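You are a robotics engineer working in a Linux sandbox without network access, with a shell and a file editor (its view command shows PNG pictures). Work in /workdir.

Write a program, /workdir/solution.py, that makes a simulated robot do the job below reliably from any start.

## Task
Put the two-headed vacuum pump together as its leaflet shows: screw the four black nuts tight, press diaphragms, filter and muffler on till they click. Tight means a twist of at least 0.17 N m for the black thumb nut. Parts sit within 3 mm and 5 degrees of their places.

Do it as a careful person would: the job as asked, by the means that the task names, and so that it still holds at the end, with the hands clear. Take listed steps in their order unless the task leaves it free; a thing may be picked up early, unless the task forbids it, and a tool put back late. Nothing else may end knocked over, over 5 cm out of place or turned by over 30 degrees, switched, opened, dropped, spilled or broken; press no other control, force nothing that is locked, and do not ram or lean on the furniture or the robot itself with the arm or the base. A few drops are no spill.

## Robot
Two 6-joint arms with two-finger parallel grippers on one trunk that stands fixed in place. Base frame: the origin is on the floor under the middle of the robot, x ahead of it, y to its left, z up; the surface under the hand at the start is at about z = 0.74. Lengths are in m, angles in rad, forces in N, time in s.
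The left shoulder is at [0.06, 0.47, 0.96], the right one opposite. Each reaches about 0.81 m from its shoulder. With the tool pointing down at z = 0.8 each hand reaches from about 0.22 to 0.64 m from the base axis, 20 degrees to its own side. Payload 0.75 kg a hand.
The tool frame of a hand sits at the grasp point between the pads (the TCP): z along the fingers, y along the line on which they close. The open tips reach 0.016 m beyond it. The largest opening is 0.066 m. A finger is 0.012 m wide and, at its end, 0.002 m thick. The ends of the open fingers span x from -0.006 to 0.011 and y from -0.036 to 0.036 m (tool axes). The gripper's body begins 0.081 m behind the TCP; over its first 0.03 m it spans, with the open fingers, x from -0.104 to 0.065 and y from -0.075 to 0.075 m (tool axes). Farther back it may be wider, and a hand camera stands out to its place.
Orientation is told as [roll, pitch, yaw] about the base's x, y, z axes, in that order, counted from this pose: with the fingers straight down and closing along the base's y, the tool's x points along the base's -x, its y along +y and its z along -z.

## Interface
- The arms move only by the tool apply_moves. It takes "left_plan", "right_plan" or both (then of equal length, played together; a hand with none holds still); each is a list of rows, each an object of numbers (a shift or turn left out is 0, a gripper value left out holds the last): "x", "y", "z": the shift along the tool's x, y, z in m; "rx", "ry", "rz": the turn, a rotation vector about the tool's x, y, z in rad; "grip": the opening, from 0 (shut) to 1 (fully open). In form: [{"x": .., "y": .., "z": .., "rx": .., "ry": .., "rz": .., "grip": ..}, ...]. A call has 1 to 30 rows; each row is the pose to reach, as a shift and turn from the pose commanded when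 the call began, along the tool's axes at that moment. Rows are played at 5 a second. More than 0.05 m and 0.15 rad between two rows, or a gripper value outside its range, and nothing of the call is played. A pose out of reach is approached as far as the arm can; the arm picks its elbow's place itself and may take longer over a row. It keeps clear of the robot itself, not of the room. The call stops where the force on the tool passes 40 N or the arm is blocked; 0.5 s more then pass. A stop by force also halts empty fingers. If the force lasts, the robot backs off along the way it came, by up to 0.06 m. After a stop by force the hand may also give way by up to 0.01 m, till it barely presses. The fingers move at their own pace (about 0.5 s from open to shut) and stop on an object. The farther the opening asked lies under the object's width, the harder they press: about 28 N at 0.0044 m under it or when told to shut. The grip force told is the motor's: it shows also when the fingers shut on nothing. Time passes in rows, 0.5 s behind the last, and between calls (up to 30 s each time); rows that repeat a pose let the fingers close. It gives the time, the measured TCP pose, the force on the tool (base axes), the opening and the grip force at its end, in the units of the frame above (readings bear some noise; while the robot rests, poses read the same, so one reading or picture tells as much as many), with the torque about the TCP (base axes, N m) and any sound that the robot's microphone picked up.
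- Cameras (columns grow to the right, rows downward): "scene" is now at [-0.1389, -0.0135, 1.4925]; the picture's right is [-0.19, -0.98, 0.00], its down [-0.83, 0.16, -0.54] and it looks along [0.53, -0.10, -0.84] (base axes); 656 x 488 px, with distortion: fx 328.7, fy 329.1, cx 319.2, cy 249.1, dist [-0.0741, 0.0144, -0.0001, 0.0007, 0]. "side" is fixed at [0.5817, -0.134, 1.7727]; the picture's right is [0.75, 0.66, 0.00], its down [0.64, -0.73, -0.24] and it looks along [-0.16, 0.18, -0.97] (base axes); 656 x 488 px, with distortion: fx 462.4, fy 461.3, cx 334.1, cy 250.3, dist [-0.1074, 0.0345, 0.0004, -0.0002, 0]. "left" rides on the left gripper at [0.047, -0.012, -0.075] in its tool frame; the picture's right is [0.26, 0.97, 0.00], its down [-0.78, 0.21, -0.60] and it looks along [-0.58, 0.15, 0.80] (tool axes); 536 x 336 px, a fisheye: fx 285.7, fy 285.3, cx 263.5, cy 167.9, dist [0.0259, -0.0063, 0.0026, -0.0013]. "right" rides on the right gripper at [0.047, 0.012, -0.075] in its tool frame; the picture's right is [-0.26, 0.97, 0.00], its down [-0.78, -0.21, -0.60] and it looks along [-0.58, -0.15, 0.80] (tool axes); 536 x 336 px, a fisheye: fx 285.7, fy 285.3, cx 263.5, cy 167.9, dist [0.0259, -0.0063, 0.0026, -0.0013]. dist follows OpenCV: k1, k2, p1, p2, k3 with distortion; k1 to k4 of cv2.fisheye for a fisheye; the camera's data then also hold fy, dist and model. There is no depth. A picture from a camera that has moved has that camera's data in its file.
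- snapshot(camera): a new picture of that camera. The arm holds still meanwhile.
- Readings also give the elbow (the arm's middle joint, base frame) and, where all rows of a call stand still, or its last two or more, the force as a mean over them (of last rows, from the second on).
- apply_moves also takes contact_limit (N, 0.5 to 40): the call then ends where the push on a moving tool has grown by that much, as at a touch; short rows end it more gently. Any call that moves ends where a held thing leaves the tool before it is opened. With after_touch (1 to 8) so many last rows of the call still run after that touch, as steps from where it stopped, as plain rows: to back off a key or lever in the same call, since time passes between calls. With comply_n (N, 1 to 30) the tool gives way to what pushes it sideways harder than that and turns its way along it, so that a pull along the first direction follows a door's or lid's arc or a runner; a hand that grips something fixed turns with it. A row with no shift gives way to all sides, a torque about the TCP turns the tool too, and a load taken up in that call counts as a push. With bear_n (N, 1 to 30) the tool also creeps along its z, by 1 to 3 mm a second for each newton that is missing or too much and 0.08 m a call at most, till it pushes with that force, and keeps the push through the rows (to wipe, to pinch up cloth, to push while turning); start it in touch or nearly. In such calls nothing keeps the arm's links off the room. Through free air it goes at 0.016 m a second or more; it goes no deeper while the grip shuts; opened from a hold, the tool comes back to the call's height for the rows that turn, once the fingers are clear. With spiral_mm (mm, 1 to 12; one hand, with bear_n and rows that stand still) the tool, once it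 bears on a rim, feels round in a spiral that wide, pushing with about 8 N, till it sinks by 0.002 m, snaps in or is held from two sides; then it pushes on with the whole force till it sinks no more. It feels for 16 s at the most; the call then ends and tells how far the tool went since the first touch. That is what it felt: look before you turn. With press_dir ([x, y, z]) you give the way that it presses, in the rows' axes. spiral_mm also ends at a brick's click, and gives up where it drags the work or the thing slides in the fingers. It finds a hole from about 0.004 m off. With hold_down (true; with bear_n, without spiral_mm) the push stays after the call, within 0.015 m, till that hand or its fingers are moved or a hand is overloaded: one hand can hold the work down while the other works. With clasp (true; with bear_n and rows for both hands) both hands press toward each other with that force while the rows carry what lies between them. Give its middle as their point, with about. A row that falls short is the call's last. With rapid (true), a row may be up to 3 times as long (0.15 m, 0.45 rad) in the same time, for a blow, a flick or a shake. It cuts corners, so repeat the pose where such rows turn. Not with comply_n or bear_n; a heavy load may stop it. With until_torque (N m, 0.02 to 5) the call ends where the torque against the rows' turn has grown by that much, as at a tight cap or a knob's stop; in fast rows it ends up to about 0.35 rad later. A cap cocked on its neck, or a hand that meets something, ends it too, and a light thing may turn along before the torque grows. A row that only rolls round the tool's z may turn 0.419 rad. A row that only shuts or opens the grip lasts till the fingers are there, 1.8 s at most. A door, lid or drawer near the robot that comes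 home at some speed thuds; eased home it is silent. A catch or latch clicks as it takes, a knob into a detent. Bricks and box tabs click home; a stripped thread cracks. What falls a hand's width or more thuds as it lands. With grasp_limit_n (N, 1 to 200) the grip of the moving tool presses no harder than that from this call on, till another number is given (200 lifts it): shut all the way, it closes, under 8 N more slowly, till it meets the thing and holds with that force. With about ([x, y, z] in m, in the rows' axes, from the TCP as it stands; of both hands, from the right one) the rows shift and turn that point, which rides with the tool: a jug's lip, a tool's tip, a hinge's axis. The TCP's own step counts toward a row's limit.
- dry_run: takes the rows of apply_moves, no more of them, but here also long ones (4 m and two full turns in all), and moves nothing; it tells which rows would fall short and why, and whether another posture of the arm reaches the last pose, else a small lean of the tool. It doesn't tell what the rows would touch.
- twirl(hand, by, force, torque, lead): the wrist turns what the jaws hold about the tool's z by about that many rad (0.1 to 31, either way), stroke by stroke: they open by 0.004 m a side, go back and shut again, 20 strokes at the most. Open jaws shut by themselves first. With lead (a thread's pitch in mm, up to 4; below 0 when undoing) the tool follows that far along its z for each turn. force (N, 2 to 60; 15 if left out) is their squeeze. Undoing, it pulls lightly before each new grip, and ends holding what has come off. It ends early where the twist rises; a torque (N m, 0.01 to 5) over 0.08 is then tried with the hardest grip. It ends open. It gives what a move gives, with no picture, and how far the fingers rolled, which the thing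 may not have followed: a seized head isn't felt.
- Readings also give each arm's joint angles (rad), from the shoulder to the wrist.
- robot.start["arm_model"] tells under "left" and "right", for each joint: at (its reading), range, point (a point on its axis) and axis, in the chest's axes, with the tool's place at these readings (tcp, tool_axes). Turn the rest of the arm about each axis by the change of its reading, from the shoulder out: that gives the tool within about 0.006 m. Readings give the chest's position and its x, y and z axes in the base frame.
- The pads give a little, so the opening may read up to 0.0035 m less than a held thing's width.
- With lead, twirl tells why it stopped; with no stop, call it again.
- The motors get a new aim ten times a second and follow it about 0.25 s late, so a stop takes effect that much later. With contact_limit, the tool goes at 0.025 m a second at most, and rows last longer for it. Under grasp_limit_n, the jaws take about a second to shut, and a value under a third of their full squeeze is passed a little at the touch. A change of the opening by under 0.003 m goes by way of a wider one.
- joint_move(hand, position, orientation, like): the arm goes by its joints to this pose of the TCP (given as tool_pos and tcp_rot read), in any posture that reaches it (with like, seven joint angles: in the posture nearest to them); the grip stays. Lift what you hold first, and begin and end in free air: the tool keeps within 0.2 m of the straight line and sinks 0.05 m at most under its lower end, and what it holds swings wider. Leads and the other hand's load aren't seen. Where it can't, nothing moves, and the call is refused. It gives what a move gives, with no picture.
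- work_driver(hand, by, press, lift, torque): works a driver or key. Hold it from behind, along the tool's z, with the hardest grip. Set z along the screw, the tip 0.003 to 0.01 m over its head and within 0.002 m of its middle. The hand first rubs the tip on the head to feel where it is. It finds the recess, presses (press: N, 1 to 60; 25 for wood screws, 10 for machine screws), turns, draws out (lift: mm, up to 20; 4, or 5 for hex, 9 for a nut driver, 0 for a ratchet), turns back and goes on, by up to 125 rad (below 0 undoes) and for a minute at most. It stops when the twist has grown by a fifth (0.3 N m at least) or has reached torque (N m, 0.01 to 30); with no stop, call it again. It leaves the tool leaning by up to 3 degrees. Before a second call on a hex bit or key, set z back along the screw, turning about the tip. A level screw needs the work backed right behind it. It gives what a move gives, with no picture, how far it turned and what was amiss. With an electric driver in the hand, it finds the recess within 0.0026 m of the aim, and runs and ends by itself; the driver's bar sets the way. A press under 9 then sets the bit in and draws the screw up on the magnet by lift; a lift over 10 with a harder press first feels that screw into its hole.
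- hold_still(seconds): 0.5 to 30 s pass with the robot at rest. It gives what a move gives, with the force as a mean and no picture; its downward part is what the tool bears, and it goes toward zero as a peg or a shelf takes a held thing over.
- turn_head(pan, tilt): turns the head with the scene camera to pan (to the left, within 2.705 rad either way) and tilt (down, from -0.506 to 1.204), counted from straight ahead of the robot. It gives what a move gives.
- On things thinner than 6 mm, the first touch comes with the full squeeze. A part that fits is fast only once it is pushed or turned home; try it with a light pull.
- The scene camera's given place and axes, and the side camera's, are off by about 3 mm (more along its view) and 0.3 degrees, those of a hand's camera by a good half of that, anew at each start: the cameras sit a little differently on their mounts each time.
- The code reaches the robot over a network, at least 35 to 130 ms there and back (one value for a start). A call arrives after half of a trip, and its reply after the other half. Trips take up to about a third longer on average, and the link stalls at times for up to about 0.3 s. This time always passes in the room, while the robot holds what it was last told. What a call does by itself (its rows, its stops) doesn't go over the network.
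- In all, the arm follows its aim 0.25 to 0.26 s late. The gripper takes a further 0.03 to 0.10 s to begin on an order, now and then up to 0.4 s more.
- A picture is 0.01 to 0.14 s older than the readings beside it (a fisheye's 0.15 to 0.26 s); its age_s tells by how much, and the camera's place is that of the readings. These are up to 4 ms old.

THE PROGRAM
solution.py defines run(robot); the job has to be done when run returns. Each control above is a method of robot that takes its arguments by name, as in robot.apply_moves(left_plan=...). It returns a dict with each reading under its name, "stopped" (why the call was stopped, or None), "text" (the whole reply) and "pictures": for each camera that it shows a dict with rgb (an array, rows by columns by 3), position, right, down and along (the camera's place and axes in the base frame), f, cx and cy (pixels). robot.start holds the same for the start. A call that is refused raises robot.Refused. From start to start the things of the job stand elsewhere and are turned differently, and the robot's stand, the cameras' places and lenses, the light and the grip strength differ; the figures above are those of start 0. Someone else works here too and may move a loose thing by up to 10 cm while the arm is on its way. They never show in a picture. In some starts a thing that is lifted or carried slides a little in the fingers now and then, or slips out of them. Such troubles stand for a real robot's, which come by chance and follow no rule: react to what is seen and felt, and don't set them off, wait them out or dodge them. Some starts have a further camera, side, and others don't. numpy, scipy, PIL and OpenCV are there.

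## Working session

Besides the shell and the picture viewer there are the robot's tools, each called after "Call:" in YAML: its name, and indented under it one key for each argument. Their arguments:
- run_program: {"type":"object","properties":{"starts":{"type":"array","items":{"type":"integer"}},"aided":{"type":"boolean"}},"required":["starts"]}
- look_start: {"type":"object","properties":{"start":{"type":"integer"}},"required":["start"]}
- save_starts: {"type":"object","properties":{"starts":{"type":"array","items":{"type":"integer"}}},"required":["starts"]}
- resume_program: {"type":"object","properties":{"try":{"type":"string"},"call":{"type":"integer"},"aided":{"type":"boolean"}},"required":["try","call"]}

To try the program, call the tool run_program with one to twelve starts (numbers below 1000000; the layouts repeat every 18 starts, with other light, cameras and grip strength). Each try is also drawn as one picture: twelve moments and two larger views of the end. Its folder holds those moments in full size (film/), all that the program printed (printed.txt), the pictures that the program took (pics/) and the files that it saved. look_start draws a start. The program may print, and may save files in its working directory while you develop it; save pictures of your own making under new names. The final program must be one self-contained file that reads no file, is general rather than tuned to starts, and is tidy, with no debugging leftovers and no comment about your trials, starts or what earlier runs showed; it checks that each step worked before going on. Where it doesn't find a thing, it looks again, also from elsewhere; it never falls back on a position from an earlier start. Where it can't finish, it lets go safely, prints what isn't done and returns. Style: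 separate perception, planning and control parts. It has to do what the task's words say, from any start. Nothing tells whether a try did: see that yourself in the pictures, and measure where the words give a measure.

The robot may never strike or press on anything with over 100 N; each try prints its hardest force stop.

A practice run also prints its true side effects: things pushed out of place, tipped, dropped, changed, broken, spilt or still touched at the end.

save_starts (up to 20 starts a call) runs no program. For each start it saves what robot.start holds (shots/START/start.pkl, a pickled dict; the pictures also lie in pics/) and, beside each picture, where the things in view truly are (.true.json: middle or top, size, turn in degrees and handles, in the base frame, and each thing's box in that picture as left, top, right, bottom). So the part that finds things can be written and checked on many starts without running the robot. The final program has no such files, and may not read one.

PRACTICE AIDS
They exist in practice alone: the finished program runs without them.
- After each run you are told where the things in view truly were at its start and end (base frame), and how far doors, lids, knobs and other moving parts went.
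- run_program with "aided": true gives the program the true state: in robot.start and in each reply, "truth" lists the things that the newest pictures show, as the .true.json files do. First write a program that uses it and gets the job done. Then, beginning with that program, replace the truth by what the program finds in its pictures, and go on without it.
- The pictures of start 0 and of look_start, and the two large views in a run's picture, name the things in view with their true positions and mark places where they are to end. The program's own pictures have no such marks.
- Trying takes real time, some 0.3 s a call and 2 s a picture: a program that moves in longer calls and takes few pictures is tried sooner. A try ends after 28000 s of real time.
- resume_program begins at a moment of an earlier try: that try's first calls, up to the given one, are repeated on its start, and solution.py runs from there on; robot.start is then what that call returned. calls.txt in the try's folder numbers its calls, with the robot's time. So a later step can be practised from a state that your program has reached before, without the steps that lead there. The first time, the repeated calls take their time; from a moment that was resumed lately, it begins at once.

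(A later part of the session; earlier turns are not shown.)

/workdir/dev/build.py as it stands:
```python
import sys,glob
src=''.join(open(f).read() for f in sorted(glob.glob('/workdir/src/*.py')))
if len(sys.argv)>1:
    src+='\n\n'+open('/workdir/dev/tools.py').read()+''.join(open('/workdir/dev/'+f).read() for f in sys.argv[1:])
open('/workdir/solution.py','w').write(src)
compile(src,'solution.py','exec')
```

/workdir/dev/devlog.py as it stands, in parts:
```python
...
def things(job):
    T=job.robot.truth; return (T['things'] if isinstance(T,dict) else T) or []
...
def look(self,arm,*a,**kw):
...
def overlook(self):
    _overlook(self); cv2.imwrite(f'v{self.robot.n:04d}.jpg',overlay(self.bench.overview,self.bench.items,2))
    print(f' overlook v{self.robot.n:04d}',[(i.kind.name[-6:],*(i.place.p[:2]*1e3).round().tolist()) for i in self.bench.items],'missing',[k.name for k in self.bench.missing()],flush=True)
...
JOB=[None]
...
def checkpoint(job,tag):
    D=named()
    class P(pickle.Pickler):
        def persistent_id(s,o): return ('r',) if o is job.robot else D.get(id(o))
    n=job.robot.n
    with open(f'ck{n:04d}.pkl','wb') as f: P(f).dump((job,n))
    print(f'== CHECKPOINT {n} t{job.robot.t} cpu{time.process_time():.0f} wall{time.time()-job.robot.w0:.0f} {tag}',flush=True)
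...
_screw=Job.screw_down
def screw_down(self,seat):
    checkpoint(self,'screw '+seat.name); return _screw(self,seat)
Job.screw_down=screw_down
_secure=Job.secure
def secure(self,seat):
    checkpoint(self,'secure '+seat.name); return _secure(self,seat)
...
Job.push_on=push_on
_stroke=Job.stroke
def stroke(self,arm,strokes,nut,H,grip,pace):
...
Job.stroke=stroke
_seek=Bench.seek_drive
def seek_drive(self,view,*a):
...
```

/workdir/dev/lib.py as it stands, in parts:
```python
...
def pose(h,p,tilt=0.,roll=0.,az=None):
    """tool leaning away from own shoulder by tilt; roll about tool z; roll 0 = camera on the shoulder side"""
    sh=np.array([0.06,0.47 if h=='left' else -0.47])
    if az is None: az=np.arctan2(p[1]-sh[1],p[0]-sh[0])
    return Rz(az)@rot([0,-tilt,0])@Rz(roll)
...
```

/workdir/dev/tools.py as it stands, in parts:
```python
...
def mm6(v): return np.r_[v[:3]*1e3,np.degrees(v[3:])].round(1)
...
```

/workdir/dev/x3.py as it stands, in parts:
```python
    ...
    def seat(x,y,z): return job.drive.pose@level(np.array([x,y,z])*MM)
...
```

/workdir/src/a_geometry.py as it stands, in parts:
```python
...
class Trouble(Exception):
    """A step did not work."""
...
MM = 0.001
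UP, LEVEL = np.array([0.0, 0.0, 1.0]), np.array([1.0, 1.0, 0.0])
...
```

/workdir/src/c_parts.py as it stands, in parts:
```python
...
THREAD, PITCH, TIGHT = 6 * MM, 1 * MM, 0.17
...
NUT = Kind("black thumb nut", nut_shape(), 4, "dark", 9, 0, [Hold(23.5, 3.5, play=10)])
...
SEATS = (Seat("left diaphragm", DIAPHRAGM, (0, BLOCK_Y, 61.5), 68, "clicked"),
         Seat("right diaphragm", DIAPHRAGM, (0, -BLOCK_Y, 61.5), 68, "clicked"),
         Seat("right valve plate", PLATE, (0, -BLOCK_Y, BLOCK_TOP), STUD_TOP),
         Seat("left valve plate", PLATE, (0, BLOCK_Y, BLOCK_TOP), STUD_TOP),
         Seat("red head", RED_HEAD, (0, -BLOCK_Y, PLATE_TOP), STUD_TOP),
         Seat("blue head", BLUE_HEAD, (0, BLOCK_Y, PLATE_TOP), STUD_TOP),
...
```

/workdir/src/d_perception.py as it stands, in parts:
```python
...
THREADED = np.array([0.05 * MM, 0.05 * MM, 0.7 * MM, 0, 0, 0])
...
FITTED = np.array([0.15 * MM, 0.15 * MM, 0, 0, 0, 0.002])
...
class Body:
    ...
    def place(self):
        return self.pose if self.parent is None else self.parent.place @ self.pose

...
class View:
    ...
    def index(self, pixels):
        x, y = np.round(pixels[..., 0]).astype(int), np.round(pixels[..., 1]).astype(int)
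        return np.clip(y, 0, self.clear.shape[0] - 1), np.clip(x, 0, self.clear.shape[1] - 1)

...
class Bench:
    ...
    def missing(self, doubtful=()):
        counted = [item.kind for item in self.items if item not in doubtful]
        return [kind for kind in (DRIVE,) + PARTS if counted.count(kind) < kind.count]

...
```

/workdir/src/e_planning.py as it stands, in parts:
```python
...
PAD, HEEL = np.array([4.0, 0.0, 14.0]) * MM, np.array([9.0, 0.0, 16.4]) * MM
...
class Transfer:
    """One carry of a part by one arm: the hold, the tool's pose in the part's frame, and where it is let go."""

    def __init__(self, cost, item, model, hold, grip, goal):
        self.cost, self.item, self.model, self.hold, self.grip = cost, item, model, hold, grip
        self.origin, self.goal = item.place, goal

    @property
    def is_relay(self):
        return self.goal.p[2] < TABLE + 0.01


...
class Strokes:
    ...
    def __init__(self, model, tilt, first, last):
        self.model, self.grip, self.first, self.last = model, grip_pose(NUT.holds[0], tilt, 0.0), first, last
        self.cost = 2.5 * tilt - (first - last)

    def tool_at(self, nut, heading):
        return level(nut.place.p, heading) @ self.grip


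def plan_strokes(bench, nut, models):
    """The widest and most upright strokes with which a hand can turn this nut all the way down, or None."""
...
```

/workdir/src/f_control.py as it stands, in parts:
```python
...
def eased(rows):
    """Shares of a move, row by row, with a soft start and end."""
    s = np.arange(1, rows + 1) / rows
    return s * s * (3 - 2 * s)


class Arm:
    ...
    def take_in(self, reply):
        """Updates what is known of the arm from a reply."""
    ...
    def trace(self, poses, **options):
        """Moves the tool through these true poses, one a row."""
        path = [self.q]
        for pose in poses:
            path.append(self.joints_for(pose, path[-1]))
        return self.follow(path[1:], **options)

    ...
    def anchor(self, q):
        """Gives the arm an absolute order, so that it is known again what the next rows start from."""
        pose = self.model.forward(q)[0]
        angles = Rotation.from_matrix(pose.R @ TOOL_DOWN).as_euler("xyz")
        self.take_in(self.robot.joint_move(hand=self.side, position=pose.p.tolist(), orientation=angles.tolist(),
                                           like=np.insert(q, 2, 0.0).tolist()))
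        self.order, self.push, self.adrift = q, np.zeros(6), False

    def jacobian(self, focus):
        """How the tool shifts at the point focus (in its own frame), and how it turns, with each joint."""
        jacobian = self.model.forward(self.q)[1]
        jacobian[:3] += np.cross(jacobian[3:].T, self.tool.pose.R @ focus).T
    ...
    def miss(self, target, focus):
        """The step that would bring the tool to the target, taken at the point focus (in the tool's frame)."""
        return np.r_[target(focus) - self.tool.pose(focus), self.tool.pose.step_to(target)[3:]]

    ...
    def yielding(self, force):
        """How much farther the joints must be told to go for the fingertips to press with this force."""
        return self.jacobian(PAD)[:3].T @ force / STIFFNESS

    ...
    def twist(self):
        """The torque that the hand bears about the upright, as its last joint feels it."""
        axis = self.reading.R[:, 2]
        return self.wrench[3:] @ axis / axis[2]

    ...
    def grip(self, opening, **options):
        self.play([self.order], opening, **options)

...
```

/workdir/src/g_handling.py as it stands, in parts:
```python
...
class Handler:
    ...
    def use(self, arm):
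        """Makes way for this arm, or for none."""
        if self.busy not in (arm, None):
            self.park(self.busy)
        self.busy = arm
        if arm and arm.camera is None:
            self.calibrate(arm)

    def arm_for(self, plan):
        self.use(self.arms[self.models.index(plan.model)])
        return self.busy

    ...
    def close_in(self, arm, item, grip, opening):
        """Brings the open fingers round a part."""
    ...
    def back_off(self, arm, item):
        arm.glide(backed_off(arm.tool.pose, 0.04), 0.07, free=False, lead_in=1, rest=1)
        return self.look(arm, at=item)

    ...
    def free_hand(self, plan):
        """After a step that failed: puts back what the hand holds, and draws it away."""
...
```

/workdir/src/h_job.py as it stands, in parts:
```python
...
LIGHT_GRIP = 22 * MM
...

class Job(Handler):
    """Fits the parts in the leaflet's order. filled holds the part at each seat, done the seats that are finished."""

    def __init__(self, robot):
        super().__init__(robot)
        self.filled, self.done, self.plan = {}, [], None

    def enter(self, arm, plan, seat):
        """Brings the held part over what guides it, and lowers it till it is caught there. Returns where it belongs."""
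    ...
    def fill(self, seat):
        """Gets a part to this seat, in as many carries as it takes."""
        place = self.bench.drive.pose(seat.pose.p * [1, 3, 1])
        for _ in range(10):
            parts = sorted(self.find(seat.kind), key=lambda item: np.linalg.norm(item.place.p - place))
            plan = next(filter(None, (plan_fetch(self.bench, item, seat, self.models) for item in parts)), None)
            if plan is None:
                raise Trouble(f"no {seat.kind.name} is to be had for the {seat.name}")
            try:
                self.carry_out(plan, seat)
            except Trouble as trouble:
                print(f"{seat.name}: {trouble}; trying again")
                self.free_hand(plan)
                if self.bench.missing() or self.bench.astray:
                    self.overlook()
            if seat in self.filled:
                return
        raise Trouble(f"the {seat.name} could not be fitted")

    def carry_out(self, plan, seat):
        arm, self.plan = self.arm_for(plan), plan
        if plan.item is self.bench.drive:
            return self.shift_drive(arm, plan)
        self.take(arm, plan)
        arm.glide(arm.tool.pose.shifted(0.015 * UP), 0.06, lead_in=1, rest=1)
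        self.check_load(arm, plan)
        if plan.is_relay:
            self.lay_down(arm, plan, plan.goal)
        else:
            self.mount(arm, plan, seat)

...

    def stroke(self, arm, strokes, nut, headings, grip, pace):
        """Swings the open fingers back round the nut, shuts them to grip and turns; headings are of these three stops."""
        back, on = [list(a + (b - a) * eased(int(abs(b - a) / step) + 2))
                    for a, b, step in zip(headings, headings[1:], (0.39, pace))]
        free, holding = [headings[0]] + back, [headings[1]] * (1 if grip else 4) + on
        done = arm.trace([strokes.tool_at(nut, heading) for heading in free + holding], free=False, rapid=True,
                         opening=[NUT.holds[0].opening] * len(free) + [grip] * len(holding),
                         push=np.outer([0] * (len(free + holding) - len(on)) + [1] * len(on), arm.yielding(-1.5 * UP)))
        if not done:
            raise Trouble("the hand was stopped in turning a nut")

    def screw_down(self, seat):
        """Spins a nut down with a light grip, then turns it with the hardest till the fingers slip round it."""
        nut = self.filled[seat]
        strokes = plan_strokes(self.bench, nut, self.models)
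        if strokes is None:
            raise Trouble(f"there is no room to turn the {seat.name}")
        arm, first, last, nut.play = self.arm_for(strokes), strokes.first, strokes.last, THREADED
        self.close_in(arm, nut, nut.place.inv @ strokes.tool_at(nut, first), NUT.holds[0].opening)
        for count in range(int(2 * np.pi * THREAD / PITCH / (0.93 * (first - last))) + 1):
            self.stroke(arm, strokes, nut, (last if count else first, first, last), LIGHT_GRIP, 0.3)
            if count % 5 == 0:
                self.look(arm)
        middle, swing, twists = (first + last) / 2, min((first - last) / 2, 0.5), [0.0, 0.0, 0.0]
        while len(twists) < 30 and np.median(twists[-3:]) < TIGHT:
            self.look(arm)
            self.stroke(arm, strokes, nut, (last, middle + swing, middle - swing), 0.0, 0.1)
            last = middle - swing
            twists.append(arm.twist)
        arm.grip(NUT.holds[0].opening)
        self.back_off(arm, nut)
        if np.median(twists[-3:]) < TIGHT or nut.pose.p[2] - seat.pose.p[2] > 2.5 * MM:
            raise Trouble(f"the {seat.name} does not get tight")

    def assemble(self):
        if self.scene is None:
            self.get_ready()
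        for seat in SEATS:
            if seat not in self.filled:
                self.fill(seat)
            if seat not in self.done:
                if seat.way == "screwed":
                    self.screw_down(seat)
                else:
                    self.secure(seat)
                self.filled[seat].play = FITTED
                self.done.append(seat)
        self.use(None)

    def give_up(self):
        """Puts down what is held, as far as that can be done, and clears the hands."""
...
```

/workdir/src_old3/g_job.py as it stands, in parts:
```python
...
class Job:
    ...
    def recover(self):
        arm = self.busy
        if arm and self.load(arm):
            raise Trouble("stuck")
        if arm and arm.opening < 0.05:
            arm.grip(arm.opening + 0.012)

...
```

```bash
cd /workdir; for r in 023_start13 023_start6; do echo == $r; grep -E "^NUT|UNTIL|HARD|STEP|undone|left the tool|again" runs/$r/printed.txt | cut -c1-130; done
```

```text
== 023_start13
NUT far left nut tilt 32.0 range 100.0 strokes 26 over -10.0
  UNTIL 0.03 stopped True rolled 1 over -8.0 twist -0.11->0.01 Mz -0.13 sq 20.7
  UNTIL 0.06 stopped True rolled 1 over -7.0 twist -0.07->0.12 Mz -0.13 sq 21.2
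  UNTIL 0.1 stopped False rolled 33 over 10.0 twist 0.07->0.03 Mz 0.18 sq 21.1
  UNTIL 0.14 stopped False rolled 33 over 26.0 twist -0.04->0.09 Mz 0.25 sq 20.6
  UNTIL 0.17 stopped False rolled 32 over 27.0 twist 0.01->0.13 Mz 0.28 sq 21.3
  UNTIL 0.2 stopped False rolled 33 over 29.0 twist 0.03->0.14 Mz 0.27 sq 20.8
  UNTIL 0.25 stopped False rolled 33 over 30.0 twist 0.01->0.19 Mz 0.15 sq 21.1
  UNTIL 0.3 stopped False rolled 32 over 31.0 twist -0.10->0.32 Mz 0.35 sq 20.8
  HARD over 31.0
  HARD over 30.0
NUT near left nut tilt 11.999999999999972 range 140.0 strokes 16 over -12.0
  UNTIL 0.03 stopped False rolled 32 over 13.0 twist 0.01->0.16 Mz 0.17 sq 20.9
  UNTIL 0.06 stopped True rolled 9 over 17.0 twist -0.03->-0.04 Mz -0.05 sq 20.9
  UNTIL 0.1 stopped True rolled 9 over 18.0 twist 0.06->-0.07 Mz -0.11 sq 20.6
  UNTIL 0.14 stopped True rolled 12 over 20.0 twist -0.02->-0.04 Mz -0.04 sq 21.1
  UNTIL 0.17 stopped False rolled 33 over 26.0 twist 0.08->0.20 Mz 0.23 sq 20.8
  UNTIL 0.2 stopped False rolled 32 over 28.0 twist -0.01->0.19 Mz 0.21 sq 20.6
  UNTIL 0.25 stopped False rolled 33 over 29.0 twist 0.06->0.11 Mz 0.17 sq 21.3
  UNTIL 0.3 stopped False rolled 32 over 31.0 twist 0.02->0.18 Mz 0.20 sq 21.1
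  undone 4.0
  STEP 1.7 over 4.0 twist 0.03 Mz 0.08
  STEP 3.4 over 6.0 twist 0.07 Mz 0.11
  STEP 5.2 over 7.0 twist 0.11 Mz 0.13
  STEP 6.9 over 8.0 twist 0.13 Mz 0.15
  STEP 8.6 over 10.0 twist 0.08 Mz 0.15
  STEP 10.3 over 11.0 twist 0.10 Mz 0.15
  STEP 12.0 over 12.0 twist 0.17 Mz 0.19
  STEP 13.8 over 14.0 twist 0.12 Mz 0.18
  STEP 15.5 over 15.0 twist 0.12 Mz 0.14
  STEP 17.2 over 16.0 twist 0.18 Mz 0.21
  STEP 18.9 over 18.0 twist 0.18 Mz 0.18
  STEP 20.6 over 18.0 twist 0.23 Mz 0.22
  STEP 22.3 over 20.0 twist 0.26 Mz 0.28
  STEP 24.1 over 21.0 twist 0.24 Mz 0.26
  STEP 25.8 over 22.0 twist 0.23 Mz 0.26
  STEP 27.5 over 23.0 twist 0.16 Mz 0.19
  STEP 29.2 over 24.0 twist 0.26 Mz 0.24
  STEP 30.9 over 26.0 twist 0.29 Mz 0.33
  STEP 32.7 over 27.0 twist 0.36 Mz 0.31
  STEP 34.4 over 27.0 twist 0.18 Mz 0.22
  STEP 36.1 over 27.0 twist 0.20 Mz 0.20
  STEP 37.8 over 27.0 twist 0.18 Mz 0.23
  STEP 39.5 over 27.0 twist 0.16 Mz 0.20
  STEP 41.3 over 28.0 twist 0.08 Mz 0.16
  STEP 43.0 over 28.0 twist 0.14 Mz 0.18
  STEP 44.7 over 28.0 twist 0.16 Mz 0.14
  STEP 46.4 over 28.0 twist 0.10 Mz 0.18
  STEP 48.1 over 28.0 twist 0.11 Mz 0.14
  STEP 49.8 over 28.0 twist 0.09 Mz 0.15
  STEP 51.6 over 28.0 twist 0.08 Mz 0.14
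  STEP 53.3 over 28.0 twist 0.03 Mz 0.07
  STEP 55.0 over 28.0 twist 0.13 Mz 0.20
  STEP 56.7 over 28.0 twist 0.12 Mz 0.20
  STEP 58.4 over 28.0 twist 0.13 Mz 0.21
  STEP 60.2 over 28.0 twist 0.23 Mz 0.27
  HARD over 28.0
  HARD over 28.0
NUT far right nut tilt 24.0 range 96.00000000000001 strokes 24 over -14.0
  UNTIL 0.03 stopped False rolled 32 over 17.0 twist 0.05->0.26 Mz 0.32 sq 21.1
  UNTIL 0.06 stopped True rolled 1 over 17.0 twist -0.03->-0.08 Mz -0.10 sq 21.0
  UNTIL 0.1 stopped True rolled 1 over 17.0 twist -0.00->-0.06 Mz -0.15 sq 20.9
  UNTIL 0.14 stopped True rolled 1 over 17.0 twist -0.00->-0.05 Mz -0.12 sq 21.7
  UNTIL 0.17 stopped False rolled 33 over 22.0 twist 0.05->0.15 Mz 0.21 sq 20.9
  UNTIL 0.2 stopped False rolled 32 over 23.0 twist -0.01->0.09 Mz 0.19 sq 21.7
  UNTIL 0.25 stopped False rolled 32 over 24.0 twist 0.01->0.08 Mz 0.10 sq 21.2
  UNTIL 0.3 stopped False rolled 33 over 25.0 twist -0.01->0.02 Mz 0.10 sq 20.8
  HARD over 25.0
  HARD over 25.0
NUT near right nut tilt 7.999999999999972 range 144.0 strokes 16 over -11.0
  UNTIL 0.03 stopped True rolled 12 over 0.0 twist 0.05->-0.08 Mz -0.07 sq 21.5
  UNTIL 0.06 stopped True rolled 1 over 1.0 twist 0.01->-0.09 Mz -0.11 sq 21.2
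  UNTIL 0.1 stopped False rolled 33 over 21.0 twist 0.04->0.19 Mz 0.17 sq 20.8
  UNTIL 0.14 stopped False rolled 32 over 25.0 twist 0.02->0.18 Mz 0.23 sq 21.4
  UNTIL 0.17 stopped False rolled 32 over 26.0 twist 0.01->0.20 Mz 0.18 sq 20.8
  UNTIL 0.2 stopped False rolled 32 over 27.0 twist 0.02->0.29 Mz 0.29 sq 20.4
  UNTIL 0.25 stopped False rolled 32 over 29.0 twist -0.00->0.25 Mz 0.23 sq 21.0
  UNTIL 0.3 stopped False rolled 32 over 30.0 twist 0.06->0.25 Mz 0.25 sq 20.9
  HARD over 30.0
  HARD over 30.0
exhaust muffler: the exhaust muffler is no longer where it was; trying again
== 023_start6
NUT far left nut tilt 36.0 range 80.00000000000001 strokes 35 over -14.0
  UNTIL 0.03 stopped True rolled 1 over -12.0 twist 0.01->-0.06 Mz -0.16 sq 32.8
  UNTIL 0.06 stopped False rolled 33 over 22.0 twist 0.01->0.02 Mz 0.19 sq 33.3
  UNTIL 0.1 stopped True rolled 1 over 23.0 twist -0.09->-0.07 Mz -0.18 sq 32.9
  UNTIL 0.14 stopped True rolled 2 over 24.0 twist 0.07->0.04 Mz -0.22 sq 32.8
  UNTIL 0.17 stopped False rolled 33 over 36.0 twist 0.15->0.05 Mz 0.27 sq 33.1
  UNTIL 0.2 stopped True rolled 15 over 37.0 twist 0.09->-0.07 Mz -0.28 sq 33.2
  UNTIL 0.25 stopped True rolled 15 over 37.0 twist 0.16->-0.03 Mz -0.24 sq 33.0
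  UNTIL 0.3 stopped False rolled 33 over 39.0 twist 0.01->0.06 Mz 0.31 sq 33.1
  HARD over 40.0
  HARD over 40.0
NUT near left nut tilt 19.99999999999997 range 119.99999999999999 strokes 19 over -11.0
  UNTIL 0.03 stopped False rolled 32 over 14.0 twist 0.07->0.15 Mz 0.15 sq 33.3
  UNTIL 0.06 stopped True rolled 21 over 28.0 twist -0.02->0.01 Mz 0.07 sq 32.6
  UNTIL 0.1 stopped True rolled 9 over 36.0 twist 0.01->-0.05 Mz -0.08 sq 33.3
  UNTIL 0.14 stopped True rolled 11 over 47.0 twist 0.04->-0.11 Mz -0.16 sq 32.7
  UNTIL 0.17 stopped False rolled 32 over 56.0 twist 0.04->0.18 Mz 0.24 sq 33.0
  UNTIL 0.2 stopped False rolled 32 over 57.0 twist -0.01->0.30 Mz 0.34 sq 33.2
  UNTIL 0.25 stopped False rolled 32 over 74.0 twist 0.02->0.08 Mz 0.11 sq 33.4
  UNTIL 0.3 stopped True rolled 8 over 74.0 twist -0.01->0.03 Mz 0.10 sq 33.2
  undone 73.0
  STEP 1.7 over 73.0 twist -0.05 Mz 0.08
  STEP 3.4 over 73.0 twist 0.14 Mz 0.27
  STEP 5.2 over 73.0 twist 0.15 Mz 0.27
  STEP 6.9 over 73.0 twist 0.08 Mz 0.19
  STEP 8.6 over 73.0 twist 0.05 Mz 0.16
  STEP 10.3 over 73.0 twist 0.14 Mz 0.25
  STEP 12.0 over 73.0 twist 0.23 Mz 0.32
  STEP 13.8 over 73.0 twist 0.27 Mz 0.36
  STEP 15.5 over 73.0 twist 0.36 Mz 0.42
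  STEP 17.2 over 74.0 twist 0.38 Mz 0.44
  STEP 18.9 over 74.0 twist 0.37 Mz 0.48
  STEP 20.6 over 74.0 twist 0.36 Mz 0.43
  STEP 22.3 over 74.0 twist 0.32 Mz 0.34
  STEP 24.1 over 74.0 twist 0.34 Mz 0.38
  STEP 25.8 over 74.0 twist 0.36 Mz 0.35
  STEP 27.5 over 74.0 twist 0.31 Mz 0.35
  STEP 29.2 over 74.0 twist 0.23 Mz 0.28
  STEP 30.9 over 74.0 twist 0.17 Mz 0.21
  STEP 32.7 over 74.0 twist 0.20 Mz 0.23
  STEP 34.4 over 74.0 twist 0.17 Mz 0.18
  STEP 36.1 over 74.0 twist 0.10 Mz 0.16
  STEP 37.8 over 74.0 twist 0.12 Mz 0.14
  STEP 39.5 over 74.0 twist 0.04 Mz 0.16
  STEP 41.3 over 74.0 twist 0.13 Mz 0.24
  STEP 43.0 over 74.0 twist 0.27 Mz 0.35
  STEP 44.7 over 74.0 twist 0.26 Mz 0.32
  STEP 46.4 over 74.0 twist 0.37 Mz 0.45
  STEP 48.1 over 74.0 twist 0.40 Mz 0.49
  STEP 49.8 over 74.0 twist 0.38 Mz 0.50
  STEP 51.6 over 74.0 twist 0.32 Mz 0.44
  STEP 53.3 over 74.0 twist 0.31 Mz 0.43
  STEP 55.0 over 74.0 twist 0.32 Mz 0.44
  STEP 56.7 over 74.0 twist 0.26 Mz 0.39
  STEP 58.4 over 75.0 twist 0.27 Mz 0.38
  STEP 60.2 over 75.0 twist 0.23 Mz 0.34
  HARD over 75.0
  HARD over 75.0
NUT far right nut tilt 28.0 range 96.00000000000001 strokes 25 over -8.0
  UNTIL 0.03 stopped True rolled 2 over -6.0 twist -0.02->-0.08 Mz -0.10 sq 33.2
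  UNTIL 0.06 stopped False rolled 32 over 22.0 twist 0.11->0.25 Mz 0.35 sq 33.1
  UNTIL 0.1 stopped True rolled 1 over 22.0 twist -0.04->-0.22 Mz -0.40 sq 32.9
  UNTIL 0.14 stopped True rolled 1 over 22.0 twist -0.10->-0.16 Mz -0.33 sq 32.8
  UNTIL 0.17 stopped False rolled 32 over 34.0 twist 0.01->0.20 Mz 0.31 sq 33.1
  UNTIL 0.2 stopped False rolled 32 over 38.0 twist 0.05->0.24 Mz 0.37 sq 33.2
  UNTIL 0.25 stopped False rolled 32 over 41.0 twist -0.05->0.30 Mz 0.42 sq 32.9
  UNTIL 0.3 stopped True rolled 2 over 41.0 twist -0.12->-0.01 Mz -0.06 sq 32.9
   ! call 721 t=1207.5 stopped in row 14 (right hand): the held thing left the tool; the commanded pose is now the measured one ['
```

```bash
cd /workdir
python3 - <<'E'
import re
p='src/h_job.py'; s=open(p).read()
a=s.index('    def stroke(self, arm, strokes'); b=s.index('    def assemble(self):')
s=s[:a]+'''    def screw_down(self, seat):
        """Spins a nut down with a light grip, then turns it with the hardest till the fingers slip round it."""
        nut = self.filled[seat]
        strokes = plan_strokes(self.bench, nut, self.models)
        if strokes is None:
            raise Trouble(f"there is no room to turn the {seat.name}")
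        arm, nut.play = self.arm_for(strokes), THREADED
        height = min(THREAD, nut.pose.p[2] - seat.pose.p[2] + MM)
        self.close_in(arm, nut, nut.place.inv @ strokes.tool_at(nut, strokes.first), NUT.holds[0].opening)
        turner = Turner(arm, nut, strokes)
        for count in range(strokes.needed(height)):
            turner.stroke(strokes.first, strokes.last, LIGHT_GRIP, 0.3)
            if count % 5 == 0:
                self.look(arm)
        idle, peaks = np.median(turner.wring(NUT.holds[0].opening)), []
        while len(peaks) < 3 or (len(peaks) < 8 and min(peaks[-2:]) < TIGHT):
            self.look(arm)
            peaks.append(max(turner.wring(0.0)) - idle)
        arm.grip(NUT.holds[0].opening)
        self.back_off(arm, nut)
        if min(peaks[-2:]) < TIGHT or nut.pose.p[2] - seat.pose.p[2] > 1.2 * MM:
            raise Trouble(f"the {seat.name} is not tight")

    def finish(self, seat):
        """Makes fast the part at this seat."""
        for _ in range(4):
            if seat not in self.filled:
                self.fill(seat)
            try:
                self.screw_down(seat) if seat.way == "screwed" else self.secure(seat)
            except Trouble as trouble:
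                self.recover(seat, trouble)
            else:
                self.filled[seat].play = FITTED
                self.done.append(seat)
                return
        raise Trouble(f"the {seat.name} could not be made fast")

'''+s[b:]
a=s.index('        for seat in SEATS:\n            if seat not in self.filled:'); b=s.index('        self.use(None)\n\n    def give_up')
s=s[:a]+'''        for seat in SEATS:
            if seat not in self.done:
                self.finish(seat)
'''+s[b:]
s=s.replace('''                print(f"{seat.name}: {trouble}; trying again")
                self.free_hand(plan)
                if self.bench.missing() or self.bench.astray:
                    self.overlook()
''','''                self.recover(seat, trouble)
''')
s=s.replace('''    def carry_out(self, plan, seat):''','''    def recover(self, seat, trouble):
        print(f"{seat.name}: {trouble}; trying again.")
        if self.busy:
            self.free_hand(self.plan)
        if self.bench.missing() or self.bench.astray:
            self.overlook()

    def carry_out(self, plan, seat):''')
s=s.replace('''class Job(Handler):''','''class Turner:
    """A hand at work on one nut. heading is where it stands in its swing."""

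    def __init__(self, arm, nut, strokes):
        self.arm, self.nut, self.strokes, self.heading = arm, nut, strokes, strokes.first

    def rows_to(self, heading, pace):
        start, self.heading = self.heading, heading
        return list(start + (heading - start) * eased(int(abs(heading - start) / pace) + 2))

    def stroke(self, first, last, grip, pace):
        """Swings the open fingers back to the heading first (unless None), shuts them to grip and turns on to last."""
        back = [] if first is None else [self.heading] + self.rows_to(first, 0.39)
        shut = [] if first is None else [first] * (1 if grip else 4)
        on = self.rows_to(last, pace)
        poses = [self.strokes.tool_at(self.nut, heading) for heading in back + shut + on]
        push = np.outer([0] * len(back + shut) + [1] * len(on), self.arm.yielding(-1.5 * UP))
        opening = [NUT.holds[0].opening] * len(back) + [grip] * len(shut + on)
        if not self.arm.trace(poses, free=False, rapid=True, opening=opening, push=push):
            raise Trouble("the hand was stopped in turning a nut")

    def wring(self, grip):
        """One slow stroke in steps, since the twist rises and falls from flat to flat. Returns the twists read."""
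        middle, swing = (self.strokes.first + self.strokes.last) / 2, min(self.strokes.width / 2, 0.45)
        twists = []
        for count, heading in enumerate(np.linspace(middle + swing, middle - swing, 7)[1:]):
            self.stroke(None if count else middle + swing, heading, grip, 0.08)
            twists.append(self.arm.twist)
        return twists


class Job(Handler):''')
open(p,'w').write(s)

p='src/e_planning.py'; s=open(p).read()
s=s.replace('''        self.cost = 2.5 * tilt - (first - last)

''','''        self.width = first - last
        self.cost = 2.5 * tilt - self.width

    def needed(self, height):
        """How many strokes surely bring a nut down by this height; each may lose some turn as the pads find its flats."""
        return int(2 * np.pi * height / PITCH / max(self.width - 0.33, self.width / 2)) + 1

''')
open(p,'w').write(s)

p='src/f_control.py'; s=open(p).read()
a=s.index('        """The torque that the hand bears about'); b=s.index('    @property\n    def empty')
s=s[:a]+'''        """The torque that the hand bears about the upright, the joints' friction included."""
        return self.wrench[5]

'''+s[b:]
s=s.replace('''        self.take_in(self.robot.joint_move(hand=self.side, position=pose.p.tolist(), orientation=angles.tolist(),
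                                           like=np.insert(q, 2, 0.0).tolist()))
        self.order, self.push, self.adrift = q, np.zeros(6), False
''','''        try:
            self.take_in(self.robot.joint_move(hand=self.side, position=pose.p.tolist(), orientation=angles.tolist(),
                                               like=np.insert(q, 2, 0.0).tolist()))
        except self.robot.Refused:
            return
        self.order, self.push, self.adrift = q, np.zeros(6), False
''')
open(p,'w').write(s)

p='dev/devlog.py'; s=open(p).read()
a=s.index('_stroke=Job.stroke'); b=s.index('_seek=Bench')
s=s[:a]+'''def true_nut(job,nut):
    C=[t for t in things(job) if 'nut' in t['name']]
    return min(C,key=lambda t:np.linalg.norm(np.array(t['centre'])-nut.place.p)) if C else None
_tinit=Turner.__init__
def tinit(self,arm,nut,strokes):
    _tinit(self,arm,nut,strokes); t=true_nut(JOB[0],nut)
    if not hasattr(nut,'S'): nut.S=[t['yaw'] if t else 0,-2160.]
    print(f'  TURNER {arm.side[0]} width {np.degrees(strokes.width):.0f} tilt{180-np.degrees(strokes.grip.lean):.0f}')
Turner.__init__=tinit
_stroke=Turner.stroke
def stroke(self,first,last,grip,pace):
    _stroke(self,first,last,grip,pace); arm,nut=self.arm,self.nut; t=true_nut(JOB[0],nut); S=nut.S
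    if t: S[1]+=(S[0]-t['yaw']+90)%360-90; S[0]=t['yaw']
    if pace>.2: print(f'  stroke c{JOB[0].robot.n} g{grip*1e3:.0f} w{arm.opening*1e3:.1f} sq{arm.squeeze} twist {arm.twist:.2f} miss',mm6(arm.miss(self.strokes.tool_at(nut,last),PAD))[:3],'over',S[1],f'z{nut.pose.p[2]*1e3:.1f}',flush=True)
Turner.stroke=stroke
_wring=Turner.wring
def wring(self,grip):
    b=self.nut.S[1]; r=_wring(self,grip); print(f'  wring g{grip*1e3:.0f} sq{self.arm.squeeze}',np.round(r,2),'over',b,'->',self.nut.S[1],f'z{self.nut.pose.p[2]*1e3:.1f}',flush=True); return r
Turner.wring=wring
'''+s[b:]
s=s.replace('''    checkpoint(self,'screw '+seat.name); return _screw(self,seat)''','''    checkpoint(self,'screw '+seat.name)
    if SCREW(seat): return _screw(self,seat)''')
s+='SCREW=lambda seat:True\n'
open(p,'w').write(s)
E
echo "SCREW=lambda seat:seat.name=='far right nut'" > dev/x_skip.py
python3 dev/build.py devlog.py x_skip.py; sed -n '/def assemble/,$p' src/h_job.py
```

```text
    def assemble(self):
        if self.scene is None:
            self.get_ready()
        for seat in SEATS:
            if seat not in self.done:
                self.finish(seat)
        self.use(None)

    def give_up(self):
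        """Puts down what is held, as far as that can be done, and clears the hands."""
        for step in (lambda: self.busy and self.free_hand(self.plan), lambda: self.use(None)):
            try:
                step()
            except (Trouble, self.robot.Refused) as trouble:
                print(f"While letting go: {trouble}.")


def run(robot):
    job = Job(robot)
    try:
        job.assemble()
    except (Trouble, robot.Refused) as trouble:
        print(f"Stopped: {trouble}.")
        job.give_up()
    left = [seat.name for seat in SEATS if seat not in job.done]
    print("Not done: " + ", ".join(left) + "." if left else "The pump is put together.")
```

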